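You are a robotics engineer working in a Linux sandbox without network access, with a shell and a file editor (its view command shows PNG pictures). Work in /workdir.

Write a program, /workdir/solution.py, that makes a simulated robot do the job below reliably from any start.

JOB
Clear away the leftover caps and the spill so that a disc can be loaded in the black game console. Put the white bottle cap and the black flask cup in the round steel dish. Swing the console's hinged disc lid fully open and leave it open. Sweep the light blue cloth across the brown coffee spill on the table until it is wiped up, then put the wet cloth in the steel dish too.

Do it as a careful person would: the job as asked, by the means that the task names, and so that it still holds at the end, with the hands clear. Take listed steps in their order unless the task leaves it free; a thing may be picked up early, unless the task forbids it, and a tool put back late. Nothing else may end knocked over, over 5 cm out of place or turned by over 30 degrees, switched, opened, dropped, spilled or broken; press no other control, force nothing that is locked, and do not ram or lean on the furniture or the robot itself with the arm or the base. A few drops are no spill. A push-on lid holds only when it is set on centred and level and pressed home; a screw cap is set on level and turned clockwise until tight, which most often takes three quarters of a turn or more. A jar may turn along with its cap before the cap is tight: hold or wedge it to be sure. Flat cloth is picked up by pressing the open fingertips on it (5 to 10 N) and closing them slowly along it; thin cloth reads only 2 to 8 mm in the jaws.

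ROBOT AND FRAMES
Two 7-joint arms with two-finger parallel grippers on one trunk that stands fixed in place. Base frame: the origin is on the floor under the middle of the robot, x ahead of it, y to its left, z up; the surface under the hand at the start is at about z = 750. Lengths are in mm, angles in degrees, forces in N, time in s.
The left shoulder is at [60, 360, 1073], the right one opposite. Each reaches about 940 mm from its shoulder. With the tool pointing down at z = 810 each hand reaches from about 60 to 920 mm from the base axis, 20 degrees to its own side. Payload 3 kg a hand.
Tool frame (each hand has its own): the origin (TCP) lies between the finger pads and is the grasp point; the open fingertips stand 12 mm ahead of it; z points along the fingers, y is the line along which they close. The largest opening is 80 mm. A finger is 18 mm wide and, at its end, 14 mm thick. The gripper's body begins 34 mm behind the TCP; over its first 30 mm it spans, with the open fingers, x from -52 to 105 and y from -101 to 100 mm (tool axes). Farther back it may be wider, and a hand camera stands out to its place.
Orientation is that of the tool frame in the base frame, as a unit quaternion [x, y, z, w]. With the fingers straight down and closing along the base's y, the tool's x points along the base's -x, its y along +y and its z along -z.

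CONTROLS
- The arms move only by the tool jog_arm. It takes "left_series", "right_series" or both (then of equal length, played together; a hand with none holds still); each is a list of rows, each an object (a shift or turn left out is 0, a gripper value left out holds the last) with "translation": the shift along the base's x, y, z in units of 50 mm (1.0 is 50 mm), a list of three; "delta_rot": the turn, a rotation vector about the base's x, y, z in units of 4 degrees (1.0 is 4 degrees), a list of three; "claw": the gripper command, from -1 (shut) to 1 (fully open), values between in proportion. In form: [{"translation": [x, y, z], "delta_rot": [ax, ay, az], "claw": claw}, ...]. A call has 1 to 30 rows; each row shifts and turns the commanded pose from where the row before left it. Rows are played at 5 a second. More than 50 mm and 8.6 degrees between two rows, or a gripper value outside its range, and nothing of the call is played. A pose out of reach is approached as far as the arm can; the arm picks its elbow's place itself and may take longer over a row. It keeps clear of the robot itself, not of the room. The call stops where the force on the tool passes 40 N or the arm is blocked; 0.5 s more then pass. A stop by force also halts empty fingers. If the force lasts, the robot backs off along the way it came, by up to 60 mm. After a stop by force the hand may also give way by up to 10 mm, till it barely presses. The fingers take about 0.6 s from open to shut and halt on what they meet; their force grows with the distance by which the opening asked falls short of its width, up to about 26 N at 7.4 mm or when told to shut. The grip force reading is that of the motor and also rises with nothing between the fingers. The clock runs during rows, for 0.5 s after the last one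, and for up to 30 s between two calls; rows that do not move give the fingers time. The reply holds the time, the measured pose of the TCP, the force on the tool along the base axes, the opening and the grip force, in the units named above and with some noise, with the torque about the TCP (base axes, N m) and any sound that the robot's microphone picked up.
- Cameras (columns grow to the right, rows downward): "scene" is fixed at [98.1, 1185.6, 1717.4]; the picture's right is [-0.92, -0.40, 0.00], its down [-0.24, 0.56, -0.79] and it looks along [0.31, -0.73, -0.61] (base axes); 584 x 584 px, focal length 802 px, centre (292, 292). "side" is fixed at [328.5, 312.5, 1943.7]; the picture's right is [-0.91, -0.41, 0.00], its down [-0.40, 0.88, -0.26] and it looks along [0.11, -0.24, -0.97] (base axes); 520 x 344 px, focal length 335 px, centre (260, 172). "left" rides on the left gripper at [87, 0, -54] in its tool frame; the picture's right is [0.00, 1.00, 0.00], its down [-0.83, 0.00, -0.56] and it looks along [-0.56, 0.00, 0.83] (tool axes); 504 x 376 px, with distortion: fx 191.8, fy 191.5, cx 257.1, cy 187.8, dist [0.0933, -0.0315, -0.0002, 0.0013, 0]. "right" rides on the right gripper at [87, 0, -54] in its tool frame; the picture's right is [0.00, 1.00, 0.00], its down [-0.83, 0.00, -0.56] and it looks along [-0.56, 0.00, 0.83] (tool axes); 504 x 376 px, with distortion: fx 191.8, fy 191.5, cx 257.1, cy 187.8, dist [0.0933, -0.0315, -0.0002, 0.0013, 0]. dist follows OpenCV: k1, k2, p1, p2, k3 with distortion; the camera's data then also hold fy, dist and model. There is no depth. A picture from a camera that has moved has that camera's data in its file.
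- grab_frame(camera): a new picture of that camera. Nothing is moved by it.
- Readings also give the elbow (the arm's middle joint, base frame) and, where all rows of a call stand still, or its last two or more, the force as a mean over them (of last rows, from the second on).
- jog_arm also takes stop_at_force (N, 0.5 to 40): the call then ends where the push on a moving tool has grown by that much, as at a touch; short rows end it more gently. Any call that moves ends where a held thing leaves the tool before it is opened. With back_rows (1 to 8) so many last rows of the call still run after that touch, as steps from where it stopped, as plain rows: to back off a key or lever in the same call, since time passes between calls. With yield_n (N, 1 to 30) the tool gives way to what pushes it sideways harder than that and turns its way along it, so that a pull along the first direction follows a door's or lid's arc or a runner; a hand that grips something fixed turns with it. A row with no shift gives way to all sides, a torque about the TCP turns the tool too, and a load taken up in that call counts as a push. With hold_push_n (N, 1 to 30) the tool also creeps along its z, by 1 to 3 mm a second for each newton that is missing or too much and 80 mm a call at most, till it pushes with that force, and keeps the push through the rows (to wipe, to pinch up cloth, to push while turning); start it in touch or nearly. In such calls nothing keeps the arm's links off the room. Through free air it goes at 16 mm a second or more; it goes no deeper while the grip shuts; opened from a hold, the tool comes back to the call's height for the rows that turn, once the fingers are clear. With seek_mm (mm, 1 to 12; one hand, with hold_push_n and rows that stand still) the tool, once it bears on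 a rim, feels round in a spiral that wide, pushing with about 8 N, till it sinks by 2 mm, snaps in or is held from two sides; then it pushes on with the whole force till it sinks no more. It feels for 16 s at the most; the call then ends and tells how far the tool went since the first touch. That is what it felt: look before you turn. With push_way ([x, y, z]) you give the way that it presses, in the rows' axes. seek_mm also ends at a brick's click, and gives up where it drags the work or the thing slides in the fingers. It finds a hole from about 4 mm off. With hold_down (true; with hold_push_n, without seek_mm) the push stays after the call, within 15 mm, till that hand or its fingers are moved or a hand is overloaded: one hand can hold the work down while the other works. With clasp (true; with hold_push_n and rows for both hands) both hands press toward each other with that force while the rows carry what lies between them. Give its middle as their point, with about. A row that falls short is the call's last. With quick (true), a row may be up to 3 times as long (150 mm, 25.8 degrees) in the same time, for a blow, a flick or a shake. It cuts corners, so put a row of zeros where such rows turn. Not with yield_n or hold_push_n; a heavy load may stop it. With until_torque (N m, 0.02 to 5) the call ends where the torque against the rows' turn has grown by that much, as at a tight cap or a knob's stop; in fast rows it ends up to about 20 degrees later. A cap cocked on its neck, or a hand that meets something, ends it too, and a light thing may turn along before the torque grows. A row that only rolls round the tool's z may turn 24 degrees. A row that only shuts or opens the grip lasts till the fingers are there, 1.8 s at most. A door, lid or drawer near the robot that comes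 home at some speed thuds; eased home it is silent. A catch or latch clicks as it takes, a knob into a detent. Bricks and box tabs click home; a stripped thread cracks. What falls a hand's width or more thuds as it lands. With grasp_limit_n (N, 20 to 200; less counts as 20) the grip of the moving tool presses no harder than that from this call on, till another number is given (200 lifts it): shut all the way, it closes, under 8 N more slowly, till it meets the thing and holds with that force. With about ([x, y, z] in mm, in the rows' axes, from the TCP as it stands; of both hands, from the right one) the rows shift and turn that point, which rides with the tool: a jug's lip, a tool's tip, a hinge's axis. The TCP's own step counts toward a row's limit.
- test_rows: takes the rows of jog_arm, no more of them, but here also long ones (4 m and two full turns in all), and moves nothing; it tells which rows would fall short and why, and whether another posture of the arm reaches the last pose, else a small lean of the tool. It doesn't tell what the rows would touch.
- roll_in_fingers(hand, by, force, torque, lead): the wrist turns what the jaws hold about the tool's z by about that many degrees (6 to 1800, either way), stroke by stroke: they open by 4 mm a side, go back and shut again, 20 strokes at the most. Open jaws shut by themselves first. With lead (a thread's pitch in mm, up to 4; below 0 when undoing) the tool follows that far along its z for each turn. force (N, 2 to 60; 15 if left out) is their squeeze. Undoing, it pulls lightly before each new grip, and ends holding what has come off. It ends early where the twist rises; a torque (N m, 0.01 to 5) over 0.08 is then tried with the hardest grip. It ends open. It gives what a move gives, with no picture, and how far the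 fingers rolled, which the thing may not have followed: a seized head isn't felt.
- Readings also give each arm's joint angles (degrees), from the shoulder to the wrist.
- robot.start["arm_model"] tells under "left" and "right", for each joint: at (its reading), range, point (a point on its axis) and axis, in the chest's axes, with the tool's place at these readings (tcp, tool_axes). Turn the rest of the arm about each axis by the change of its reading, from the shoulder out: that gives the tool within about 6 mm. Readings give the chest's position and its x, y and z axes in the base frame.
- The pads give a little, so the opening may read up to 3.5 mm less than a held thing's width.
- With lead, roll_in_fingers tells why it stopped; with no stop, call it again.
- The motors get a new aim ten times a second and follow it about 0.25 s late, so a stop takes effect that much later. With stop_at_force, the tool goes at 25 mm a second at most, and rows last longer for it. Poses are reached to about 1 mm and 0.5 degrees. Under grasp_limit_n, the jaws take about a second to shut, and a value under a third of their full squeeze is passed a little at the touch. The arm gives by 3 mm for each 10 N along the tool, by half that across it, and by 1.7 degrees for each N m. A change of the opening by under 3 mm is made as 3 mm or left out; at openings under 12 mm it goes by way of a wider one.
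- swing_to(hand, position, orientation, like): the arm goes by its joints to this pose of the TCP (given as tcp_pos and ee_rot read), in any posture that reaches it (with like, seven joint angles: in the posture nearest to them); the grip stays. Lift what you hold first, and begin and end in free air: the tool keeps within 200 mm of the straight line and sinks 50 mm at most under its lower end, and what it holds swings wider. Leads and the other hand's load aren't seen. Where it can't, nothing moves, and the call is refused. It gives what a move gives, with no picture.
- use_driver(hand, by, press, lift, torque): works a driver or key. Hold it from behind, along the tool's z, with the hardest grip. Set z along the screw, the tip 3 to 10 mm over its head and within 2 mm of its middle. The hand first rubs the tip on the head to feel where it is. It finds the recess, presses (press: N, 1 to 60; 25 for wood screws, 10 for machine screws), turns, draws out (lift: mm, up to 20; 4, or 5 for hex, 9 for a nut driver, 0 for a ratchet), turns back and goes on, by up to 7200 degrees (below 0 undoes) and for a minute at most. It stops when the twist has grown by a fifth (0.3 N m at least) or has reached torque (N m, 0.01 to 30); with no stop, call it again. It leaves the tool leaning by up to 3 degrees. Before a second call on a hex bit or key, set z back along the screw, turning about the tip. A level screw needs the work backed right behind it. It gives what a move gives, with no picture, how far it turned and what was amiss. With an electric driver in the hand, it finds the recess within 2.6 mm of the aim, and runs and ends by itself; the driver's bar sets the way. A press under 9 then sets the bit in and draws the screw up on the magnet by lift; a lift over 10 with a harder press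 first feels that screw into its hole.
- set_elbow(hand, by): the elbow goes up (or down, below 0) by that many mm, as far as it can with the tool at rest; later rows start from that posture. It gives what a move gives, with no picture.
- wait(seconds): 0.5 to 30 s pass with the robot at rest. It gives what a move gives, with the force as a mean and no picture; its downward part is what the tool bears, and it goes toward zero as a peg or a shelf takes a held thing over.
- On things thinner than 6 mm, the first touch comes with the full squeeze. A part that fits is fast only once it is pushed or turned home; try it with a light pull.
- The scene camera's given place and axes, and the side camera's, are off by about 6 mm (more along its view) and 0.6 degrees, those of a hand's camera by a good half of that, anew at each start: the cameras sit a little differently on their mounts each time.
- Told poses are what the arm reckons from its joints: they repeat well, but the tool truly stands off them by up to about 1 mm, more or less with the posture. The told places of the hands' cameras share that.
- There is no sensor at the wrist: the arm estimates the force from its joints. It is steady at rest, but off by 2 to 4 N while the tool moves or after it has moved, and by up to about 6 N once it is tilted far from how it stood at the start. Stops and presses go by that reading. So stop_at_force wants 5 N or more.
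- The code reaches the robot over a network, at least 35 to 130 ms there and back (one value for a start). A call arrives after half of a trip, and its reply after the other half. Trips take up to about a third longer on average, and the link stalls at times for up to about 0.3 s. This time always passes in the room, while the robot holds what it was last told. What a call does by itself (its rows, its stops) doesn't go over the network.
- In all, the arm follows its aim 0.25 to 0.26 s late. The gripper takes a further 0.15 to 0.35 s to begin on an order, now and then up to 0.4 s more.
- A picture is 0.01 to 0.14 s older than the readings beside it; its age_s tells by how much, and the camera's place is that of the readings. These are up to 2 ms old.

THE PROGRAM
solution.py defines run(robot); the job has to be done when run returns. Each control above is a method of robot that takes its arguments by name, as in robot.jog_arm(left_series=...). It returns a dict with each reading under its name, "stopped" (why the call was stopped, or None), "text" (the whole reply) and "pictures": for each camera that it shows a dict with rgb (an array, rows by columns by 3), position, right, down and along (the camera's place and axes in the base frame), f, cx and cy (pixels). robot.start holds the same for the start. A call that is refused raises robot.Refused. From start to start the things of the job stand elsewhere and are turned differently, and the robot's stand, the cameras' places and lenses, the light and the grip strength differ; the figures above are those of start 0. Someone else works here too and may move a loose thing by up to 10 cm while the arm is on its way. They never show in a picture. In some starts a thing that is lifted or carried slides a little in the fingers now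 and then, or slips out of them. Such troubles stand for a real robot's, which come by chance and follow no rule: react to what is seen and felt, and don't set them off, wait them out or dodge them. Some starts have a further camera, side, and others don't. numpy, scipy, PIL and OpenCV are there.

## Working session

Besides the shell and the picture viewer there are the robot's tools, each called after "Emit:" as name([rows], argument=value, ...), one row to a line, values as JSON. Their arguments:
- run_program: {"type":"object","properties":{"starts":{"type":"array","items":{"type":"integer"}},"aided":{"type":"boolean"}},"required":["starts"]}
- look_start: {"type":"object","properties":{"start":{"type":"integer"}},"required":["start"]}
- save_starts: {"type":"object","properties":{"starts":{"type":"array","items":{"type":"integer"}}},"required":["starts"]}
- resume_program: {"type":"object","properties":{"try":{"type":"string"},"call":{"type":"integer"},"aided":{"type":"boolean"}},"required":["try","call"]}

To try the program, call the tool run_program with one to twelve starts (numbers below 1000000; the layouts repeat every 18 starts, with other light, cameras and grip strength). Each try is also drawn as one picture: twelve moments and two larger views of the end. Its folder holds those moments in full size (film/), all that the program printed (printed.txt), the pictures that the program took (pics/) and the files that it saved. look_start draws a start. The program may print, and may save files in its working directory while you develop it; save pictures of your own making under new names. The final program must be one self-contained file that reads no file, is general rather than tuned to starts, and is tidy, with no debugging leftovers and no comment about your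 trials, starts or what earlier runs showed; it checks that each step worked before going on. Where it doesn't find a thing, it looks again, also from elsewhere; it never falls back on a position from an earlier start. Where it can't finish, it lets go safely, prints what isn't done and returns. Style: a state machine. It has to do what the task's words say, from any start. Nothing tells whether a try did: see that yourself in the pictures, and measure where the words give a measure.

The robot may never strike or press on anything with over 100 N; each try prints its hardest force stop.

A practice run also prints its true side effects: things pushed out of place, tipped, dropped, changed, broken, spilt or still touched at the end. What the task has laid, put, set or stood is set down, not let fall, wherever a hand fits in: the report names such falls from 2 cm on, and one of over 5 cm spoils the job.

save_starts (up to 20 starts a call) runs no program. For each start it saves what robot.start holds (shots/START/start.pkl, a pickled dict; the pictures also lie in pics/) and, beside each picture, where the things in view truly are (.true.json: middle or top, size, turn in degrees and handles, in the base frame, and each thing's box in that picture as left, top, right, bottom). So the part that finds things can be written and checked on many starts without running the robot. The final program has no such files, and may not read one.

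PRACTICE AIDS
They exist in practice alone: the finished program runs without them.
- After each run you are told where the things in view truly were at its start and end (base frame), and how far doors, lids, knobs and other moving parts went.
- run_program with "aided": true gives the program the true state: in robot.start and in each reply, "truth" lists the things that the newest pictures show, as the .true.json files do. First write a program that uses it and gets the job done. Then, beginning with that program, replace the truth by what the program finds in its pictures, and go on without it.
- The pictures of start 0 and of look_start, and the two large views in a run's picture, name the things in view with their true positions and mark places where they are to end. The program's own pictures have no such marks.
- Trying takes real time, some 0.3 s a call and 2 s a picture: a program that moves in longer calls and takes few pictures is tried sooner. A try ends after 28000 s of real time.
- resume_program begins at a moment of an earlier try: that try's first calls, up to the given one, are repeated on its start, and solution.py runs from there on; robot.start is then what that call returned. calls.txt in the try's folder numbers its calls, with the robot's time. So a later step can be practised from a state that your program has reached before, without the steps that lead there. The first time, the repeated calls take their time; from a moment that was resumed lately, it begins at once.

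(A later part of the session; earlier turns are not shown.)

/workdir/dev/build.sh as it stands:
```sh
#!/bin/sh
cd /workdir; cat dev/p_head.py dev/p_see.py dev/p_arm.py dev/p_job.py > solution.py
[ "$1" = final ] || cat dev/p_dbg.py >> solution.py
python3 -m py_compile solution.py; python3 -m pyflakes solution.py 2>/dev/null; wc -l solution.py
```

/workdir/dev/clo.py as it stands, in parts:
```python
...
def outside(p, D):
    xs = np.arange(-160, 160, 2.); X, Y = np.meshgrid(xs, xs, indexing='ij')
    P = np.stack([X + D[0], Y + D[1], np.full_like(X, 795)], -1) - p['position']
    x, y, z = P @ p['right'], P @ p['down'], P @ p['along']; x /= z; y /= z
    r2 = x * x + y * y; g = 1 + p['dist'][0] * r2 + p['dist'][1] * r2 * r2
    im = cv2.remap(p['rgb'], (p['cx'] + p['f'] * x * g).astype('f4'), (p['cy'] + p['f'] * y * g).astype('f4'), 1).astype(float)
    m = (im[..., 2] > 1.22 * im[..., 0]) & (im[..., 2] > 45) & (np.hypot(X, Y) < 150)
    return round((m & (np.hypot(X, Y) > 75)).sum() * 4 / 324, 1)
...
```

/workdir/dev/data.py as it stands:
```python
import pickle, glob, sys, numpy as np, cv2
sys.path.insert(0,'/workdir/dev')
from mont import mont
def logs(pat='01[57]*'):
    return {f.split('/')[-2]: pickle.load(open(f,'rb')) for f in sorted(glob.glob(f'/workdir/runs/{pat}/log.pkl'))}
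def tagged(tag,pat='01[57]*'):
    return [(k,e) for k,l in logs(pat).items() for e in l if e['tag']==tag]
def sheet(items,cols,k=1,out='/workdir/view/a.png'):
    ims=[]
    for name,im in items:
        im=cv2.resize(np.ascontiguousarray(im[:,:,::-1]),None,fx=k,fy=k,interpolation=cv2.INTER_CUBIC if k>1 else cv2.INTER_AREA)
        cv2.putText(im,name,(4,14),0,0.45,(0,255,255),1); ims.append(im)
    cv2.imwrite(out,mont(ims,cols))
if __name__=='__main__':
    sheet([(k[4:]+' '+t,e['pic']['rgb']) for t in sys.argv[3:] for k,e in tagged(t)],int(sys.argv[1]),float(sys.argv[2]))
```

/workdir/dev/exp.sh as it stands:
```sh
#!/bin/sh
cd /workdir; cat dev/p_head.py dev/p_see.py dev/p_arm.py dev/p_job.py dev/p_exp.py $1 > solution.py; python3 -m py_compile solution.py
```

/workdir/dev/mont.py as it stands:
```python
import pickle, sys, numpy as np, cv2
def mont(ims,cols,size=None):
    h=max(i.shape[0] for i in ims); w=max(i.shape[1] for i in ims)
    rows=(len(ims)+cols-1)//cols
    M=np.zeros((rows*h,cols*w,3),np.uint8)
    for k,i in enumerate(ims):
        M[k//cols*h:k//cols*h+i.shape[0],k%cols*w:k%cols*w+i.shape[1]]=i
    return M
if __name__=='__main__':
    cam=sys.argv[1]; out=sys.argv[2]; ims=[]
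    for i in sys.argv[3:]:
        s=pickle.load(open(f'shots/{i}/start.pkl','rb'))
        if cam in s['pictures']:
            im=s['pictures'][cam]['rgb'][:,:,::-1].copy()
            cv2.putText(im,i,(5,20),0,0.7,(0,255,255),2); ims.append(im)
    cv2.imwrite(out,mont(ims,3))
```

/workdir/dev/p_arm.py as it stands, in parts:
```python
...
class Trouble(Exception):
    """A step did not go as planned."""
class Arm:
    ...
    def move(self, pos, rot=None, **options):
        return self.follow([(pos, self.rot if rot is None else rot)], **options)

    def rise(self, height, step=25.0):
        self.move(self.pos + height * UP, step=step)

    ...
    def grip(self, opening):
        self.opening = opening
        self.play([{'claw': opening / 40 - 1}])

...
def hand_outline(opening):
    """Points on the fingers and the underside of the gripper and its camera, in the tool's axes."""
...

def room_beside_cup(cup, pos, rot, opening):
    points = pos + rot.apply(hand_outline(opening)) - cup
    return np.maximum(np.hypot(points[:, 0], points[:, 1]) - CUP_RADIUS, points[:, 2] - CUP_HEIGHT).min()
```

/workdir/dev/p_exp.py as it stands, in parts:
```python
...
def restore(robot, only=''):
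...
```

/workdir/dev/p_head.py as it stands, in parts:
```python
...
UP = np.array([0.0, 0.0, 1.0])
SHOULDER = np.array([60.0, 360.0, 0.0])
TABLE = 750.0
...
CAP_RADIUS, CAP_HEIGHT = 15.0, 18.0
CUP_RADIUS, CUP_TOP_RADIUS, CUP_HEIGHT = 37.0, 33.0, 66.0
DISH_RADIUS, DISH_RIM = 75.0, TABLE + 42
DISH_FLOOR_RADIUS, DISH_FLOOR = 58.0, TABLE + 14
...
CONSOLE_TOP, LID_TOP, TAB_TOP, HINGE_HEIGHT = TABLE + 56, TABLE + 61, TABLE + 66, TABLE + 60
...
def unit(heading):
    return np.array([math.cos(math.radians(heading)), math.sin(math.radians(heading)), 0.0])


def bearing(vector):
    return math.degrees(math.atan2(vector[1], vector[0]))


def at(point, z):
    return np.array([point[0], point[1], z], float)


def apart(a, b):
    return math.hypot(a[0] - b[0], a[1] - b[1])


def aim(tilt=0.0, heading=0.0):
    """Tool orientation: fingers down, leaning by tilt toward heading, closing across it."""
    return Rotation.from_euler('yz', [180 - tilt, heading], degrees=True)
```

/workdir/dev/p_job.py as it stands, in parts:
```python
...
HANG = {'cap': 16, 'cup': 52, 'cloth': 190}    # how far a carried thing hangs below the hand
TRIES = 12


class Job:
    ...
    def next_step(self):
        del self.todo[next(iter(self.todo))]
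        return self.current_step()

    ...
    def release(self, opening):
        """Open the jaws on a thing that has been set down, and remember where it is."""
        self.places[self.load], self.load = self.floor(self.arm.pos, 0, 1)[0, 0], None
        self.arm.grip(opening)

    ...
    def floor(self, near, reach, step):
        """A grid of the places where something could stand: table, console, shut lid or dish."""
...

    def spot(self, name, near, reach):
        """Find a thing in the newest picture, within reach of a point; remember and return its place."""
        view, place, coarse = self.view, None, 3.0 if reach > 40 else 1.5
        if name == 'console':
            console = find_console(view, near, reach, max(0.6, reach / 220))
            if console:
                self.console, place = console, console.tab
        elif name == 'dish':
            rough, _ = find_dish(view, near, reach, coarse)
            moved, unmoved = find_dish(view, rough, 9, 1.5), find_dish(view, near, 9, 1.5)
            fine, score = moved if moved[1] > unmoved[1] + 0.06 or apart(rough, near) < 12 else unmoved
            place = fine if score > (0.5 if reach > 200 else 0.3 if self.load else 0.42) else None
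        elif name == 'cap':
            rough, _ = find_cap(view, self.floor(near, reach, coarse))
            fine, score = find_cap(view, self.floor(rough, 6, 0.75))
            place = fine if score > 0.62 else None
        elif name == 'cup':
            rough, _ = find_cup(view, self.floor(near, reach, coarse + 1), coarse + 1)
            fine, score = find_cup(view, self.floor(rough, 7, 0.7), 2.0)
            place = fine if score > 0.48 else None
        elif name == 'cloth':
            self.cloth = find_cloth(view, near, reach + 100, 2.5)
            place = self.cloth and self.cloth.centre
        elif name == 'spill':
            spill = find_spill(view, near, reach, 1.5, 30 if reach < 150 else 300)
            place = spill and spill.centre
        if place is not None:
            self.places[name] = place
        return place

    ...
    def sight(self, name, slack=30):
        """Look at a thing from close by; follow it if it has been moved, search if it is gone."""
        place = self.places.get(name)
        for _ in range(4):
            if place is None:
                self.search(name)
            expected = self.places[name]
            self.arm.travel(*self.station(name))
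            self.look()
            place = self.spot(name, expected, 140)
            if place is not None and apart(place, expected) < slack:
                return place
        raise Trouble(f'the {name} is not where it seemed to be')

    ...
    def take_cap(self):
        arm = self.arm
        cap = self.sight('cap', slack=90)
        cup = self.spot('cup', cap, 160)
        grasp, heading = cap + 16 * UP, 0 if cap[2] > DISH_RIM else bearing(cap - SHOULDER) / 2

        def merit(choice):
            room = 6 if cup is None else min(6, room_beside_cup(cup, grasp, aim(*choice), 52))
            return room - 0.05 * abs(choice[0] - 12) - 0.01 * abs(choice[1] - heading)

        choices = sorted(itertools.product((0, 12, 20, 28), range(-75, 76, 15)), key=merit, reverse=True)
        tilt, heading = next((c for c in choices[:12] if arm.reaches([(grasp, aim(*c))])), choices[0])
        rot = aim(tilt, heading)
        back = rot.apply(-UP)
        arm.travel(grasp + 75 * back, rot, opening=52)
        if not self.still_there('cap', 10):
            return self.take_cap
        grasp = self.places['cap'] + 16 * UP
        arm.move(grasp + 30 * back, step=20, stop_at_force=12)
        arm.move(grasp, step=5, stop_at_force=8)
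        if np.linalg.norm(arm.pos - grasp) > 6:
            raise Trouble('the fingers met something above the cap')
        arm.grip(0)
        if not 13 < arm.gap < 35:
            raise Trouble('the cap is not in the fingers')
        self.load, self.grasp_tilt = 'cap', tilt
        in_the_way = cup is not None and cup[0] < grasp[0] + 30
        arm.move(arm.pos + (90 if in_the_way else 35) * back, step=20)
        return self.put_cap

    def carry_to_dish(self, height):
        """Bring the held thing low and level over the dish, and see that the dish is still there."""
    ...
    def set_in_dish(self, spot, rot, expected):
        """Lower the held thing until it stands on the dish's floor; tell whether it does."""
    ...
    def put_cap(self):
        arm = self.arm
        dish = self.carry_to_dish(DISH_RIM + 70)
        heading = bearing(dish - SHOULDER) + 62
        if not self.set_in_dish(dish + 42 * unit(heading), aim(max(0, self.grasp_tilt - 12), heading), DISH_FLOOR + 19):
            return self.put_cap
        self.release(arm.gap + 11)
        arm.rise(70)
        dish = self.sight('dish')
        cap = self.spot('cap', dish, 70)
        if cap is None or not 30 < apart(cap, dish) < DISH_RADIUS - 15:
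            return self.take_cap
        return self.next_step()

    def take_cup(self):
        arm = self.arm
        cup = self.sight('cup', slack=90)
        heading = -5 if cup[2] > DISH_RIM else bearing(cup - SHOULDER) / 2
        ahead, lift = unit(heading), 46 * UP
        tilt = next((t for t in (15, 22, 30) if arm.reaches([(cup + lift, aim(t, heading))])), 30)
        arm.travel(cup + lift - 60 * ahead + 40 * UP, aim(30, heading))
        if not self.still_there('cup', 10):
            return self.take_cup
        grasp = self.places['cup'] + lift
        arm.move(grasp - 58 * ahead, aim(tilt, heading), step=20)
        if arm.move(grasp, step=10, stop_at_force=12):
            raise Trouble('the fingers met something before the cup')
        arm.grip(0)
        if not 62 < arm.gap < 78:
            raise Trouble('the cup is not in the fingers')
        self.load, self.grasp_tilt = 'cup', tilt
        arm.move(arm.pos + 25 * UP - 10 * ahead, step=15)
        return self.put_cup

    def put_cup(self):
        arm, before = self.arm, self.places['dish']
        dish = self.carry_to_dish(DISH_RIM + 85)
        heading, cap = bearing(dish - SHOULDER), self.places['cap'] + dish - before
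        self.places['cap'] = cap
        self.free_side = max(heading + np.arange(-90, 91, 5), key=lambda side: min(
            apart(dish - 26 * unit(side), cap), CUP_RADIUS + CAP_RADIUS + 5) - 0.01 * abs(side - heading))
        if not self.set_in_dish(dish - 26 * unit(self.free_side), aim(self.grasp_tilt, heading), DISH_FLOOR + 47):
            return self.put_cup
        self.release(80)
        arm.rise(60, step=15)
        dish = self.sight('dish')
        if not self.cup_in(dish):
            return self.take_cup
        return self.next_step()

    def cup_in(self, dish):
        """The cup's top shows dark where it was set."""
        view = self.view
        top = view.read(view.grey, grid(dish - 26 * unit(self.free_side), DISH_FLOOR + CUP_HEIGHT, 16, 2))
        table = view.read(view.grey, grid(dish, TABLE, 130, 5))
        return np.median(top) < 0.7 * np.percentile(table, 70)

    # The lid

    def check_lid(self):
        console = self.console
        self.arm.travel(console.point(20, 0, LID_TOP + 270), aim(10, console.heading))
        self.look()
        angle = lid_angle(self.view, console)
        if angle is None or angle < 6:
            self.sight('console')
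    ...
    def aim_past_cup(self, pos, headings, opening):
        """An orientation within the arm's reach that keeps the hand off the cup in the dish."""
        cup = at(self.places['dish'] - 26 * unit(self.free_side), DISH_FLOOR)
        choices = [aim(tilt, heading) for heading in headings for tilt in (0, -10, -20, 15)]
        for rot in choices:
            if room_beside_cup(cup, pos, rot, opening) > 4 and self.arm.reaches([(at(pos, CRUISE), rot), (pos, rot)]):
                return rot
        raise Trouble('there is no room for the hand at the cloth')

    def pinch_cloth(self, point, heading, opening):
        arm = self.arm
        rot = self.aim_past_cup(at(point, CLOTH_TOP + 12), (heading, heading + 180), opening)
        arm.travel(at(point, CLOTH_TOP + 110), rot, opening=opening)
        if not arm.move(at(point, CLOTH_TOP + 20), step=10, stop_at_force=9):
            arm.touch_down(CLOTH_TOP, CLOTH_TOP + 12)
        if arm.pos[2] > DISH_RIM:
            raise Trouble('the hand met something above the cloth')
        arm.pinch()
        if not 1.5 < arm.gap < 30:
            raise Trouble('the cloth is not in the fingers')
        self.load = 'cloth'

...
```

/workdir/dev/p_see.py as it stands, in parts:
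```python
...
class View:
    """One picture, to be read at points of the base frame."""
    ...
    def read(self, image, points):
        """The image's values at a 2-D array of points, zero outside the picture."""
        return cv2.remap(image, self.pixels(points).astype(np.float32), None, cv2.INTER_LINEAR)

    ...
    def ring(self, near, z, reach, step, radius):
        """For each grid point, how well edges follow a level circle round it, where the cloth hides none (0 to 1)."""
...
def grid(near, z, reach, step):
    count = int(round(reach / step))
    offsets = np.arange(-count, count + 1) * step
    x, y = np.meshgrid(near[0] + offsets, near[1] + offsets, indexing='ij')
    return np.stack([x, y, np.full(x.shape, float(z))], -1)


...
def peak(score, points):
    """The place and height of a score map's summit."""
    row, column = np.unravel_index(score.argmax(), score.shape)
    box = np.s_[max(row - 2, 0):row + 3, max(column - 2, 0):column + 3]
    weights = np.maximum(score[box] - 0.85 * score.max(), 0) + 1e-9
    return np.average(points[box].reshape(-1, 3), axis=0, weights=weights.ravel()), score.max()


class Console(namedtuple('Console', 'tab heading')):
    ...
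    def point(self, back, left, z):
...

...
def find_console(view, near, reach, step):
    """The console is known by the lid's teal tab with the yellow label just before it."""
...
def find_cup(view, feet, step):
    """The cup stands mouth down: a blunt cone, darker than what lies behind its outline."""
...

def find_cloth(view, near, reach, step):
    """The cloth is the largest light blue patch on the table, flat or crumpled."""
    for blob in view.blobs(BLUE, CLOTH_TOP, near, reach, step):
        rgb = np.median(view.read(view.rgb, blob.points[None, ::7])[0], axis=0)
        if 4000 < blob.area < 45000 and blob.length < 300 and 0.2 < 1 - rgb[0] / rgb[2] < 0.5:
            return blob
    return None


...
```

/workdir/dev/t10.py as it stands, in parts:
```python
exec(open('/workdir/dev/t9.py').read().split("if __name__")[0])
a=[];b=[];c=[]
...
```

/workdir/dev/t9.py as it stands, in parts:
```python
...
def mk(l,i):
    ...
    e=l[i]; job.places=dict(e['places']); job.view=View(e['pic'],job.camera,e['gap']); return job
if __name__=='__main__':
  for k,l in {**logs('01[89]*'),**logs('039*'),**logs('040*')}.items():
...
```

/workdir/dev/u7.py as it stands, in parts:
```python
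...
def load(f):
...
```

```bash
cd /workdir && python3 - <<'E'
import re
def sub(f,a,b):
    s=open(f).read(); assert s.count(a)==1,(f,a,s.count(a)); open(f,'w').write(s.replace(a,b))
sub('dev/p_see.py','''def find_cloth(''','''def find_cup_in_dish(view, dish):
    """The rim hides the cup's foot, but its round top shows, darker than the table."""
    top = DISH_FLOOR + CUP_HEIGHT
    place, score = peak(view.ring(dish, top, 33, 1.5, CUP_TOP_RADIUS - 2), grid(dish, DISH_FLOOR, 33, 1.5))
    shade = np.median(view.read(view.grey, grid(place, top, 16, 2)))
    table = np.percentile(view.read(view.grey, grid(dish, TABLE, 130, 5)), 70)
    return place if score > 0.45 and shade < 0.55 * table else None


def find_cloth(''')
sub('dev/p_arm.py','''def room_beside_cup(cup, pos, rot, opening):
    points = pos + rot.apply(hand_outline(opening)) - cup
    return np.maximum(np.hypot(points[:, 0], points[:, 1]) - CUP_RADIUS, points[:, 2] - CUP_HEIGHT).min()
''','''def room_beside_cup(cup, pos, rot, opening):
    x, y, z = (pos + rot.apply(hand_outline(opening)) - cup).T
    return np.maximum(np.hypot(x, y) - CUP_RADIUS, z - CUP_HEIGHT).min()


def room_beside_dish(dish, pos, rot, opening):
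    """How far the hand stays off the dish's flared wall, from inside or from outside."""
    x, y, z = (pos + rot.apply(hand_outline(opening)) - at(dish, 0)).T
    if apart(pos, dish) < DISH_RADIUS:
        room = np.interp(z, (DISH_FLOOR, DISH_RIM), (DISH_FLOOR_RADIUS + 4, DISH_RADIUS - 2)) - np.hypot(x, y)
    else:
        room = np.hypot(x, y) - DISH_RADIUS - 2
    return np.maximum(room, z - DISH_RIM).min()
''')
J='dev/p_job.py'
sub(J,'''            place = fine if score > 0.62 else None
        elif name == 'cup':
            rough, _ = find_cup(view, self.floor(near, reach, coarse + 1), coarse + 1)
            fine, score = find_cup(view, self.floor(rough, 7, 0.7), 2.0)
            place = fine if score > 0.48 else None
''','''            place = fine if score > (0.52 if self.in_dish(fine) else 0.62) else None
        elif name == 'cup':
            if apart(near, self.places['dish']) < reach + 30:
                place = find_cup_in_dish(view, self.places['dish'])
            if place is None:
                rough, _ = find_cup(view, self.floor(near, reach, coarse + 1), coarse + 1)
                fine, score = find_cup(view, self.floor(rough, 7, 0.7), 2.0)
                place = fine if score > 0.48 else None
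''')
sub(J,'''    def spot(self, name''','''    def in_dish(self, place):
        return apart(place, self.places['dish']) < DISH_FLOOR_RADIUS

    def spot(self, name''')
sub(J,'''            place = self.spot(name, expected, 140)
''','''            if name in ('cap', 'cup') and apart(expected, self.places['dish']) < 2 * DISH_RADIUS:
                self.spot('dish', self.places['dish'], 100)
            place = self.spot(name, expected, 140)
''')
sub(J,'''        cap = self.sight('cap', slack=90)
        cup = self.spot('cup', cap, 160)
        grasp, heading = cap + 16 * UP, 0 if cap[2] > DISH_RIM else bearing(cap - SHOULDER) / 2

        def merit(choice):
            room = 6 if cup is None else min(6, room_beside_cup(cup, grasp, aim(*choice), 52))
            return room - 0.05 * abs(choice[0] - 12) - 0.01 * abs(choice[1] - heading)
''','''        cap = self.sight('cap', slack=90)
        if self.cap_stowed():
            return self.next_step()
        cup, opening = self.spot('cup', cap, 160), 44 if self.in_dish(cap) else 52
        grasp, heading = cap + 16 * UP, 0 if cap[2] > DISH_RIM else bearing(cap - SHOULDER) / 2

        def merit(choice):
            hand = grasp, aim(*choice), opening
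            room = min(6, room_beside_dish(self.places['dish'], *hand), 6 if cup is None else room_beside_cup(cup, *hand))
            return room - 0.05 * abs(choice[0] - 12) - 0.01 * abs(choice[1] - heading)
''')
sub(J,"rot, opening=52)","rot, opening=opening)")
sub(J,'''        dish = self.sight('dish')
        cap = self.spot('cap', dish, 70)
        if cap is None or not 30 < apart(cap, dish) < DISH_RADIUS - 15:
            return self.take_cap
        return self.next_step()
''','''        if self.spot('cap', self.sight('dish'), 70) is None or not self.cap_stowed():
            return self.take_cap
        return self.next_step()

    def cap_stowed(self):
        """Tell whether the cap lies in the dish and leaves room for the cup; choose the side that stays free."""
        cap, dish = self.places['cap'], self.places['dish']
        heading = bearing(dish - SHOULDER)

        def room(side):
            return min(apart(dish - CUP_OFFSET * unit(side), cap) - CUP_RADIUS - CAP_RADIUS, 5)

        self.free_side = max(heading + np.arange(-90, 91, 5), key=lambda side: room(side) - 0.01 * abs(side - heading))
        return self.in_dish(cap) and room(self.free_side) > 1

    def cup_place(self):
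        return at(self.places['dish'] - CUP_OFFSET * unit(self.free_side), DISH_FLOOR)
''')
s=open(J).read(); i=s.index('    def put_cup(self):'); j=s.index('    # The lid')
s=s[:i]+'''    def put_cup(self):
        arm = self.arm
        heading = bearing(self.carry_to_dish(DISH_RIM + 85) - SHOULDER)
        if not self.set_in_dish(self.cup_place(), aim(self.grasp_tilt, heading), DISH_FLOOR + 47):
            return self.put_cup
        self.release(80)
        arm.rise(60, step=15)
        cup = self.spot('cup', self.sight('dish'), 40)
        if cup is None or apart(cup, self.cup_place()) > 18:
            return self.take_cup
        return self.next_step()

'''+s[j:]
open(J,'w').write(s)
sub(J,'''        cup = at(self.places['dish'] - 26 * unit(self.free_side), DISH_FLOOR)
''','''        cup = self.cup_place()
''')
sub(J,"TRIES = 12\n","CUP_OFFSET = 26                                # the cup is set against one side of the dish\nTRIES = 12\n")
sub(J,'''        ahead, lift = unit(heading), 46 * UP
''','''        ahead, lift = unit(heading), (51 if self.in_dish(cup) else 46) * UP
''')
E
dev/build.sh
cat > dev/e5.py <<'E'
def run(robot):
    job = restore(robot, '040_start117'); job.places['cup'] = job.console.point(80, 0, LID_TOP)
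    del job.todo[next(iter(job.todo))]
    job.prepare = job.take_cap
    job.run(); print(job.places, job.free_side)
E
dev/exp.sh dev/e5.py
```

```text
967 solution.py
```

Emit:
resume_program(try="040_start117", call=23)

```text
start 117: the program ran to its end; ended at 208 s after 83 calls; force stops 0; side effects: none; picture: runs/041_start117/film.png
truly, at the start (base frame, mm): bottle cap middle [750.0, 220.0, 819.0], turned -90.0 degrees; steel parts dish middle [353.0, -77.0, 771.0], turned 23.0 degrees; flask cup middle [820.0, 270.0, 844.0], turned -90.0 degrees; disc lid middle [796.0, 253.0, 809.0], turned to -0.0 degrees (shut 0.0, open 100.0); microfibre cloth middle [350.0, 478.0, 753.0], its own corners [[254.0, 561.0, 754.0], [266.0, 383.0, 753.0], [445.0, 395.0, 755.0], [434.0, 574.0, 753.0]], 100% lying open; hook pick middle [545.0, -5.0, 758.0], turned 1.0 degrees; wooden toothpick middle [515.0, -52.0, 751.0], turned 13.0 degrees; small glass dish middle [575.0, -95.0, 767.0], turned -90.0 degrees; cotton bud middle [520.0, 42.0, 752.0], turned 17.0 degrees; alcohol bottle middle [589.0, -306.0, 846.0], turned 161.0 degrees; torch button middle [495.0, 170.0, 770.0], slid to -0.0 (shut 0.0, open 2.0); console power plug middle [657.0, 102.0, 779.0], turned -90.0 degrees; console power button middle [722.0, 116.0, 807.0], slid to -0.0 (shut 0.0, open 2.0); console power cord middle [692.0, 46.0, 763.0]; pocket torch middle [495.0, 185.0, 760.0], turned -90.0 degrees
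truly, at the end (base frame, mm): bottle cap middle [373.0, -108.0, 773.0], turned -157.0 degrees; steel parts dish middle [352.0, -77.0, 771.0], turned 23.0 degrees; flask cup middle [337.0, -56.0, 797.0], turned -131.0 degrees; disc lid middle [890.0, 253.0, 890.0], turned to 100.0 degrees (shut 0.0, open 100.0); microfibre cloth middle [384.0, -84.0, 795.0], its own corners [[390.0, -104.0, 767.0], [344.0, -71.0, 839.0], [355.0, -154.0, 809.0], [431.0, -104.0, 796.0]], 25% lying open; flowered mug middle [559.0, -570.0, 802.0], turned -132.0 degrees; torch button middle [495.0, 170.0, 770.0], slid to -0.0 (shut 0.0, open 2.0); pocket torch middle [495.0, 185.0, 760.0], turned -90.0 degrees; console video plug middle [565.0, 297.0, 755.0], turned -140.0 degrees; alcohol bottle middle [589.0, -306.0, 846.0], turned 161.0 degrees; cotton bud middle [520.0, 42.0, 752.0], turned 17.0 degrees; console power plug middle [657.0, 102.0, 779.0], turned -90.0 degrees; hook pick middle [545.0, -5.0, 758.0], turned 1.0 degrees; console power button middle [722.0, 116.0, 807.0], slid to -0.0 (shut 0.0, open 2.0)
truly, parts that move: disc lid turns from 0 (shut) to 100 (open) degrees: -0 at the start, -0 to 100 on the way, 100 at the end; torch button slides from 0 (shut) to 2 (open) mm: -0 at the start, -0 to -0 on the way, -0 at the end; console power button slides from 0 (shut) to 2 (open) mm: -0 at the start, -0 to -0 on the way, -0 at the end; blue case lid turns from 0 (shut) to 178 (open) degrees: -0 at the start, -0 to -0 on the way, -0 at the end; power strip switch turns from -12 (shut) to 12 (open) degrees: 12 at the start, 12 to 12 on the way, 12 at the end; monitor power button slides from 0 (shut) to 2 (open) mm: -0 at the start, -0 to -0 on the way, -0 at the end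; disc spindle turns from 0 (shut) to 360 (open) degrees: 0 at the start, 0 to 0 on the way, 0 at the end; number three button slides from 0 (shut) to 2 (open) mm: -0 at the start, -0 to -0 on the way, -0 at the end
restored 040_start117 5 take_cap/sight 0.2
cloth in/out 7320 1324 100.0
cloth in/out 7496 620 90.0
All done.
{'console': array([716.57780635, 251.02725022, 817.        ]), 'dish': array([349.04214566, -79.49994077,   0.        ]), 'cloth': array([386.3, -99.7, 764. ]), 'spill': array([410.85166355, 278.35410717, 750.        ]), 'cap': array([ 375.09162189, -111.7935775 ,  764.        ]), 'cup': array([336.85515036, -61.51453307, 764.        ])} -55.91515602123569
```

```bash
cd /workdir
cat > dev/e6.py <<'E'
def run(robot):
    job = None
    for s in ('118', '116', '120'):
        l = pickle.load(open(f'/workdir/runs/040_start{s}/log.pkl', 'rb'))
        if np.abs(l[3]['pic']['rgb'].astype(float).mean((0, 1)) - robot.start['pictures']['left']['rgb'].mean((0, 1))).max() < 1.0: job = restore(robot, '040_start' + s); break
    job.places['cup'] = job.console.point(80, 0, LID_TOP)
    del job.todo[next(iter(job.todo))]
    for k in list(job.todo)[2:]: del job.todo[k]
    drops = {'118': {'cap': [0.45, 'mid'], 'cup': [0.5, 'look']}, '116': {'cap': [0.7, 'rim'], 'cup': [0.25, 'mid']}, '120': {'cap': [0.25, 1.0], 'cup': [0.75, 'rim']}}[s]
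    carry0 = job.carry_to_dish; arm = job.arm; n = [0]
    def carry(height):
        if not drops[job.load]: return carry0(height)
        w = drops[job.load].pop(0); dish = job.places['dish']; h = bearing(dish - SHOULDER)
        level = max(arm.pos[2], DISH_RIM + 25 + HANG[job.load])
        arm.move(at(arm.pos, level))
        if isinstance(w, float): arm.move(at(arm.pos + w * (dish + [50, 140, 0] - arm.pos), level), aim(job.grasp_tilt, w * h / 2), step=30)
        else: arm.move(at(dish + {'mid': 2 * unit(h), 'look': 40 * unit(h), 'rim': 74 * unit(70)}[w], height), aim(0 if w == 'look' else job.grasp_tilt / 2, h), step=30)
        arm.grip(80); arm.opening = 0
        print('dropped', job.load, w, arm.pos.round())
        raise Trouble('sim')
    job.carry_to_dish = carry
    spot0 = job.spot
    def spot(name, near, reach):
        p = spot0(name, near, reach)
        if name != 'dish': print('   ', name, reach, None if p is None else p.round().tolist())
        return p
    job.spot = spot
    job.prepare = job.take_cap
    job.run()
E
dev/exp.sh dev/e6.py; for s in 116 118 120; do grep -n grab_frame runs/040_start$s/calls.txt | head -4 | tail -1; done
```

```text
9:9 14.9 s grab_frame
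9:9 14.5 s grab_frame
9:9 15.3 s grab_frame
```

Emit:
resume_program(try="040_start118", call=9)

```text
start 118: the program crashed; ended at 15 s after 0 calls; force stops 0; side effects: none; picture: runs/042_start118/film.png
truly, at the start (base frame, mm): bottle cap middle [800.0, 120.0, 819.0], turned -90.0 degrees; steel parts dish middle [390.0, -88.0, 771.0], turned 173.0 degrees; flask cup middle [870.0, 170.0, 844.0], turned -90.0 degrees; disc lid middle [846.0, 153.0, 809.0], turned to -0.0 degrees (shut 0.0, open 100.0); microfibre cloth middle [400.0, 378.0, 753.0], its own corners [[304.0, 461.0, 754.0], [316.0, 283.0, 753.0], [495.0, 295.0, 755.0], [484.0, 474.0, 753.0]], 100% lying open; right thumb stick middle [607.0, 591.0, 791.0], turned to 0.0 degrees (shut 0.0, open 20.0); right stick dome middle [607.0, 591.0, 778.0], turned to -0.0 degrees (shut 0.0, open 20.0); number four button middle [582.0, 606.0, 779.0], slid to -0.0 (shut 0.0, open 2.0); number three button middle [582.0, 625.0, 779.0], slid to -0.0 (shut 0.0, open 2.0); video lead middle [712.0, 351.0, 754.0]; hook pick middle [595.0, -105.0, 758.0], turned 1.0 degrees; link button middle [606.0, 635.0, 779.0], slid to -0.0 (shut 0.0, open 2.0); small usb plug middle [676.0, 548.0, 754.0], turned 175.0 degrees; number two button middle [582.0, 644.0, 779.0], slid to -0.0 (shut 0.0, open 2.0); wooden toothpick middle [565.0, -152.0, 751.0], turned 13.0 degrees; cotton bud middle [570.0, -58.0, 752.0], turned 17.0 degrees
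truly, at the end (base frame, mm): bottle cap middle [800.0, 120.0, 819.0], turned -90.0 degrees; steel parts dish middle [390.0, -88.0, 771.0], turned 173.0 degrees; flask cup middle [870.0, 170.0, 844.0], turned -90.0 degrees; disc lid middle [846.0, 153.0, 809.0], turned to -0.0 degrees (shut 0.0, open 100.0); microfibre cloth middle [400.0, 378.0, 753.0], its own corners [[304.0, 461.0, 754.0], [316.0, 283.0, 753.0], [495.0, 295.0, 755.0], [484.0, 474.0, 753.0]], 100% lying open; game console middle [830.0, 100.0, 778.0], turned -90.0 degrees; console power button middle [772.0, 16.0, 807.0], slid to -0.0 (shut 0.0, open 2.0); console power plug middle [707.0, 2.0, 779.0], turned -90.0 degrees; console video plug middle [615.0, 197.0, 755.0], turned -140.0 degrees; console power cord middle [742.0, -54.0, 763.0]; video lead middle [712.0, 351.0, 754.0]; pocket torch middle [545.0, 85.0, 760.0], turned -90.0 degrees; monitor power cord middle [1019.0, 165.0, 758.0]; power strip switch middle [822.0, -125.0, 783.0], turned to 12.0 degrees (shut -12.0, open 12.0); console mains plug middle [875.0, -118.0, 785.0], turned -90.0 degrees; monitor video plug middle [920.0, 384.0, 767.0], turned 0.0 degrees
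truly, parts that move: disc lid turns from 0 (shut) to 100 (open) degrees: -0 at the start, -0 to -0 on the way, -0 at the end; right thumb stick turns from 0 (shut) to 20 (open) degrees: 0 at the start, 0 to 0 on the way, 0 at the end; right stick dome turns from 0 (shut) to 20 (open) degrees: -0 at the start, -0 to -0 on the way, -0 at the end; number four button slides from 0 (shut) to 2 (open) mm: -0 at the start, -0 to -0 on the way, -0 at the end; number three button slides from 0 (shut) to 2 (open) mm: -0 at the start, -0 to -0 on the way, -0 at the end; link button slides from 0 (shut) to 2 (open) mm: -0 at the start, -0 to -0 on the way, -0 at the end; number two button slides from 0 (shut) to 2 (open) mm: -0 at the start, -0 to -0 on the way, -0 at the end; number one button slides from 0 (shut) to 2 (open) mm: -0 at the start, -0 to -0 on the way, -0 at the end
Traceback (most recent call last):
  File "solution.py", line 976, in run
    job.places['cup'] = job.console.point(80, 0, LID_TOP)
                        ^^^^^^^^^^^
AttributeError: 'NoneType' object has no attribute 'console'
```

```bash
cd /workdir && python3 - <<'E'
s=open('dev/e6.py').read()
i=s.index('    job = None'); j=s.index("    job.places['cup']")
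s=s[:i]+'''    s = which(robot, ('118', '116', '120')); job = restore(robot, '040_start' + s)
'''+s[j:]
open('dev/e6.py','w').write(s)
open('dev/p_exp.py','a').write('''
def which(robot, starts, batch='040'):
    p = np.array(robot.start['left_tcp_pos']); rgb = robot.start['pictures']['left']['rgb'].astype(float)
    def d(s):
        l = pickle.load(open(f'/workdir/runs/{batch}_start{s}/log.pkl', 'rb'))
        return min(np.abs(e['pic']['rgb'] - rgb).mean() for e in l)
    return min(starts, key=d)
''')
E
dev/exp.sh dev/e6.py; sed -n 1,13p runs/040_start118/calls.txt; python3 -c "
import pickle;l=pickle.load(open('runs/040_start118/log.pkl','rb'));print([e['tag'] for e in l[:6]])"
```

```text
1 3.6 s jog_arm
2 5.6 s jog_arm
3 5.7 s grab_frame
4 9.3 s jog_arm
5 9.4 s grab_frame
6 13.0 s jog_arm
7 13.1 s grab_frame
8 14.4 s jog_arm
9 14.5 s grab_frame
10 14.8 s test_rows
11 16.2 s jog_arm
12 16.3 s grab_frame
13 18.8 s jog_arm
['prepare', 'prepare/sight', 'prepare/sight', 'take_cap/sight', 'take_cap/still_there', 'put_cap/carry_to_dish/still_there']
```

Emit:
resume_program(try="040_start118", call=9)

```text
start 118: the program ran to its end; ended at 392 s after 224 calls; force stops 0; side effects: alcohol/cap was dropped, not set down; flask/cap was dropped, not set down; bottle cap was let fall 8 cm into its place; flask cup was let fall 8 cm into its place; picture: runs/043_start118/film.png
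truly, at the start (base frame, mm): bottle cap middle [800.0, 120.0, 819.0], turned -90.0 degrees; steel parts dish middle [390.0, -88.0, 771.0], turned 173.0 degrees; flask cup middle [870.0, 170.0, 844.0], turned -90.0 degrees; disc lid middle [846.0, 153.0, 809.0], turned to -0.0 degrees (shut 0.0, open 100.0); microfibre cloth middle [400.0, 378.0, 753.0], its own corners [[304.0, 461.0, 754.0], [316.0, 283.0, 753.0], [495.0, 295.0, 755.0], [484.0, 474.0, 753.0]], 100% lying open; right thumb stick middle [607.0, 591.0, 791.0], turned to 0.0 degrees (shut 0.0, open 20.0); right stick dome middle [607.0, 591.0, 778.0], turned to -0.0 degrees (shut 0.0, open 20.0); number four button middle [582.0, 606.0, 779.0], slid to -0.0 (shut 0.0, open 2.0); number three button middle [582.0, 625.0, 779.0], slid to -0.0 (shut 0.0, open 2.0); video lead middle [712.0, 351.0, 754.0]; hook pick middle [595.0, -105.0, 758.0], turned 1.0 degrees; link button middle [606.0, 635.0, 779.0], slid to -0.0 (shut 0.0, open 2.0); small usb plug middle [676.0, 548.0, 754.0], turned 175.0 degrees; number two button middle [582.0, 644.0, 779.0], slid to -0.0 (shut 0.0, open 2.0); wooden toothpick middle [565.0, -152.0, 751.0], turned 13.0 degrees; cotton bud middle [570.0, -58.0, 752.0], turned 17.0 degrees
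truly, at the end (base frame, mm): bottle cap middle [431.0, -85.0, 773.0], turned -122.0 degrees; steel parts dish middle [391.0, -88.0, 771.0], turned 171.0 degrees; flask cup middle [668.0, 76.0, 783.0], turned -97.0 degrees; disc lid middle [846.0, 153.0, 809.0], turned to -0.0 degrees (shut 0.0, open 100.0); microfibre cloth middle [400.0, 378.0, 753.0], its own corners [[304.0, 461.0, 754.0], [316.0, 283.0, 753.0], [495.0, 295.0, 755.0], [484.0, 474.0, 753.0]], 100% lying open; flowered mug middle [609.0, -670.0, 802.0], turned -132.0 degrees; pocket torch middle [545.0, 85.0, 760.0], turned -90.0 degrees; console video plug middle [615.0, 197.0, 755.0], turned -140.0 degrees
truly, parts that move: disc lid turns from 0 (shut) to 100 (open) degrees: -0 at the start, -0 to -0 on the way, -0 at the end; right thumb stick turns from 0 (shut) to 20 (open) degrees: 0 at the start, 0 to 0 on the way, 0 at the end; right stick dome turns from 0 (shut) to 20 (open) degrees: -0 at the start, -0 to -0 on the way, -0 at the end; number four button slides from 0 (shut) to 2 (open) mm: -0 at the start, -0 to -0 on the way, -0 at the end; number three button slides from 0 (shut) to 2 (open) mm: -0 at the start, -0 to -0 on the way, -0 at the end; link button slides from 0 (shut) to 2 (open) mm: -0 at the start, -0 to -0 on the way, -0 at the end; number two button slides from 0 (shut) to 2 (open) mm: -0 at the start, -0 to -0 on the way, -0 at the end; console power button slides from 0 (shut) to 2 (open) mm: -0 at the start, -0 to -0 on the way, -0 at the end
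restored 040_start118 3 take_cap/sight 0.41
    cap 140 [800.0, 119.0, 811.0]
    cup 160 [872.0, 169.0, 811.0]
    cap 20 [801.0, 119.0, 811.0]
dropped cap 0.45 [636.  87. 861.]
put_cap: sim
    cap 140 [649.0, 95.0, 750.0]
    cup 160 None
    cap 20 [649.0, 94.0, 750.0]
dropped cap mid [392. -92. 863.]
put_cap: sim
    cap 140 [387.0, -79.0, 764.0]
    cup 160 None
    cap 20 [387.0, -79.0, 764.0]
    cap 70 [431.0, -86.0, 764.0]
    cup 140 [873.0, 169.0, 811.0]
    cup 20 [867.0, 169.0, 811.0]
dropped cup 0.5 [650. 111. 882.]
put_cup: sim
    cup 140 None
    cup 360 None
    cup 360 None
    cup 360 None
    cup 360 None
    cup 360 None
take_cup: the cup is nowhere to be seen
    cup 140 None
    cup 360 None
    cup 360 None
    cup 360 None
    cup 360 None
    cup 360 None
take_cup: the cup is nowhere to be seen
    cup 140 None
    cup 360 None
    cup 360 None
    cup 360 None
    cup 360 None
    cup 360 None
take_cup: the cup is nowhere to be seen
    cup 140 None
    cup 360 [667.0, 73.0, 750.0]
    cup 140 None
    cup 360 [668.0, 74.0, 750.0]
    cup 140 None
    cup 360 None
    cup 360 None
    cup 360 None
    cup 360 None
    cup 360 None
take_cup: the cup is nowhere to be seen
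    cup 140 None
    cup 360 [667.0, 74.0, 750.0]
    cup 140 None
    cup 360 None
    cup 360 None
    cup 360 None
    cup 360 None
    cup 360 None
take_cup: the cup is nowhere to be seen
    cup 140 None
    cup 360 None
    cup 360 None
    cup 360 None
    cup 360 None
    cup 360 None
take_cup: the cup is nowhere to be seen
    cup 140 None
    cup 360 [668.0, 74.0, 750.0]
    cup 140 None
    cup 360 None
    cup 360 None
    cup 360 None
    cup 360 None
    cup 360 None
take_cup: the cup is nowhere to be seen
    cup 140 None
    cup 360 None
    cup 360 None
    cup 360 None
    cup 360 None
    cup 360 None
take_cup: the cup is nowhere to be seen
    cup 140 None
    cup 360 None
    cup 360 None
    cup 360 None
    cup 360 None
    cup 360 None
take_cup: the cup is nowhere to be seen
    cup 140 None
    cup 360 None
    cup 360 None
    cup 360 None
    cup 360 None
    cup 360 None
take_cup: the cup is nowhere to be seen
    cup 140 None
    cup 360 None
    cup 360 None
    cup 360 None
    cup 360 None
    cup 360 None
take_cup: the cup is nowhere to be seen
Not done: put the flask cup in the dish
```

```bash
cd /workdir && ls runs/043_start118/pics | head -24 | tr '\n' ' '; python3 - <<'E'
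import sys; sys.path.insert(0,'dev')
from data import *
from PIL import Image
fs=sorted(glob.glob('runs/043_start118/pics/*left.png'))
sheet([(f.split('/')[-1],np.array(Image.open(f).convert('RGB'))) for f in [fs[i] for i in (3,4,12,13,14,15,16,17,18)]],3,1)
E
```

```text
013_left.json 013_left.png 015_left.json 015_left.png 018_left.json 018_left.png 033_left.json 033_left.png 036_left.json 036_left.png 052_left.json 052_left.png 056_left.json 056_left.png 063_left.json 063_left.png 072_left.json 072_left.png 075_left.json 075_left.png 078_left.json 078_left.png 093_left.json 093_left.png 
```

View /workdir/view/a.png

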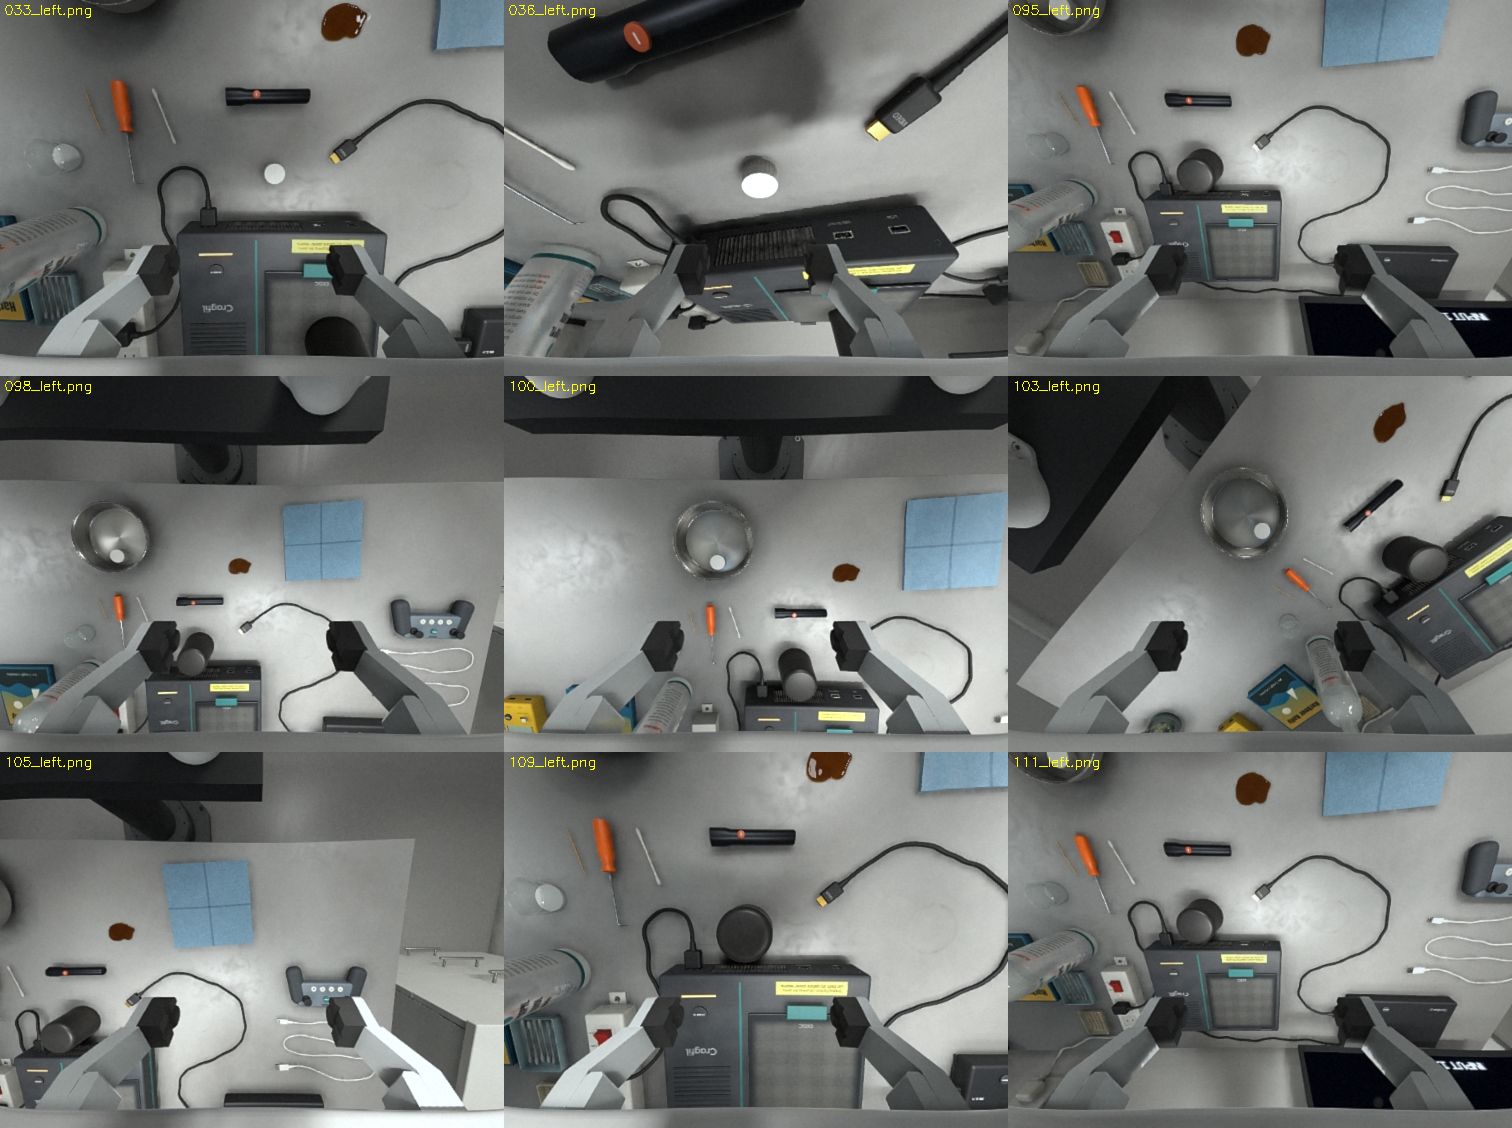

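```bash
cd /workdir && cat runs/043_start118/pics/109_left.json | head -c 700; cat > dev/t11.py <<'E'
exec(open('/workdir/dev/t9.py').read().split("if __name__")[0])
import json; from PIL import Image
def pic(f):
    p=json.load(open(f.replace('.png','.json'))); p['rgb']=np.array(Image.open(f).convert('RGB')); return p
l=logs('040_start118')['040_start118']; job=mk(l,2); job.console=find_console(job.view,job.places['console'],140,.6)
if __name__=='__main__':
  for n in (93,95,98,100,103,105,109):
    v=View(pic(f'runs/043_start118/pics/{n:03d}_left.png'),job.camera,80); T=np.array([668,76,750.])
    f,s=find_cup(v,job.floor(T,7,.7),2); r,s0=find_cup(v,job.floor(T,140,4),4)
    g,s2=peak(v.ring(T,TABLE+66,12,1.5,31),grid(T,0,12,1.5))
    print(n,(v.eye-T).round(),'fine',(f-T)[:2],round(s,2),'rough',(r-T),round(s0,2),'ring',(g-T)[:2],round(s2,2))
E
python3 dev/t11.py
```

```text
{"position": [633.9, 93.2, 1038.4], "right": [-0.0004, 1.0, 0.0018], "down": [0.9854, 0.0001, 0.1703], "along": [0.1703, 0.0018, -0.9854], "f": 191.8, "cx": 257.1, "cy": 187.8, "fy": 191.5, "dist": [0.0933, -0.0315, -0.0002, 0.0013, 0], "model": "radial", "age_s": 0.103}93 [-33.  19. 291.] fine [-2.7 -3.8] 0.48 rough [-4.1 -2.4  0. ] 0.6 ring [-0.5 -1.9] 0.81
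95 [-123.  125.  392.] fine [-0.6 -2.2] 0.48 rough [-2.2 -0.3 -0. ] 0.49 ring [-1.2 -1.1] 0.84
98 [-293.  145.  468.] fine [-2.1 -1.6] 0.21 rough [ 22.2 125.3   0. ] 0.35 ring [-12.    8.5] 0.02
100 [-292.  -73.  409.] fine [-3.1 -0.9] 0.2 rough [   6.5 -113.7   -0. ] 0.5 ring [ 2.1 -1.3] 0.81
103 [-277. -117.  388.] fine [-4.2 -0.5] 0.32 rough [-48.9 -21.    0. ] 0.43 ring [ 0.7 -1.5] 0.91
105 [-262.  406.  439.] fine [ 3.4 -5.6] 0.25 rough [ 16.1 -21.7  -0. ] 0.43 ring [-2.3  2.7] 0.56
109 [-33.  19. 292.] fine [-2.7 -3.7] 0.47 rough [-4.  -2.4  0. ] 0.6 ring [-0.8 -1.1] 0.81
```

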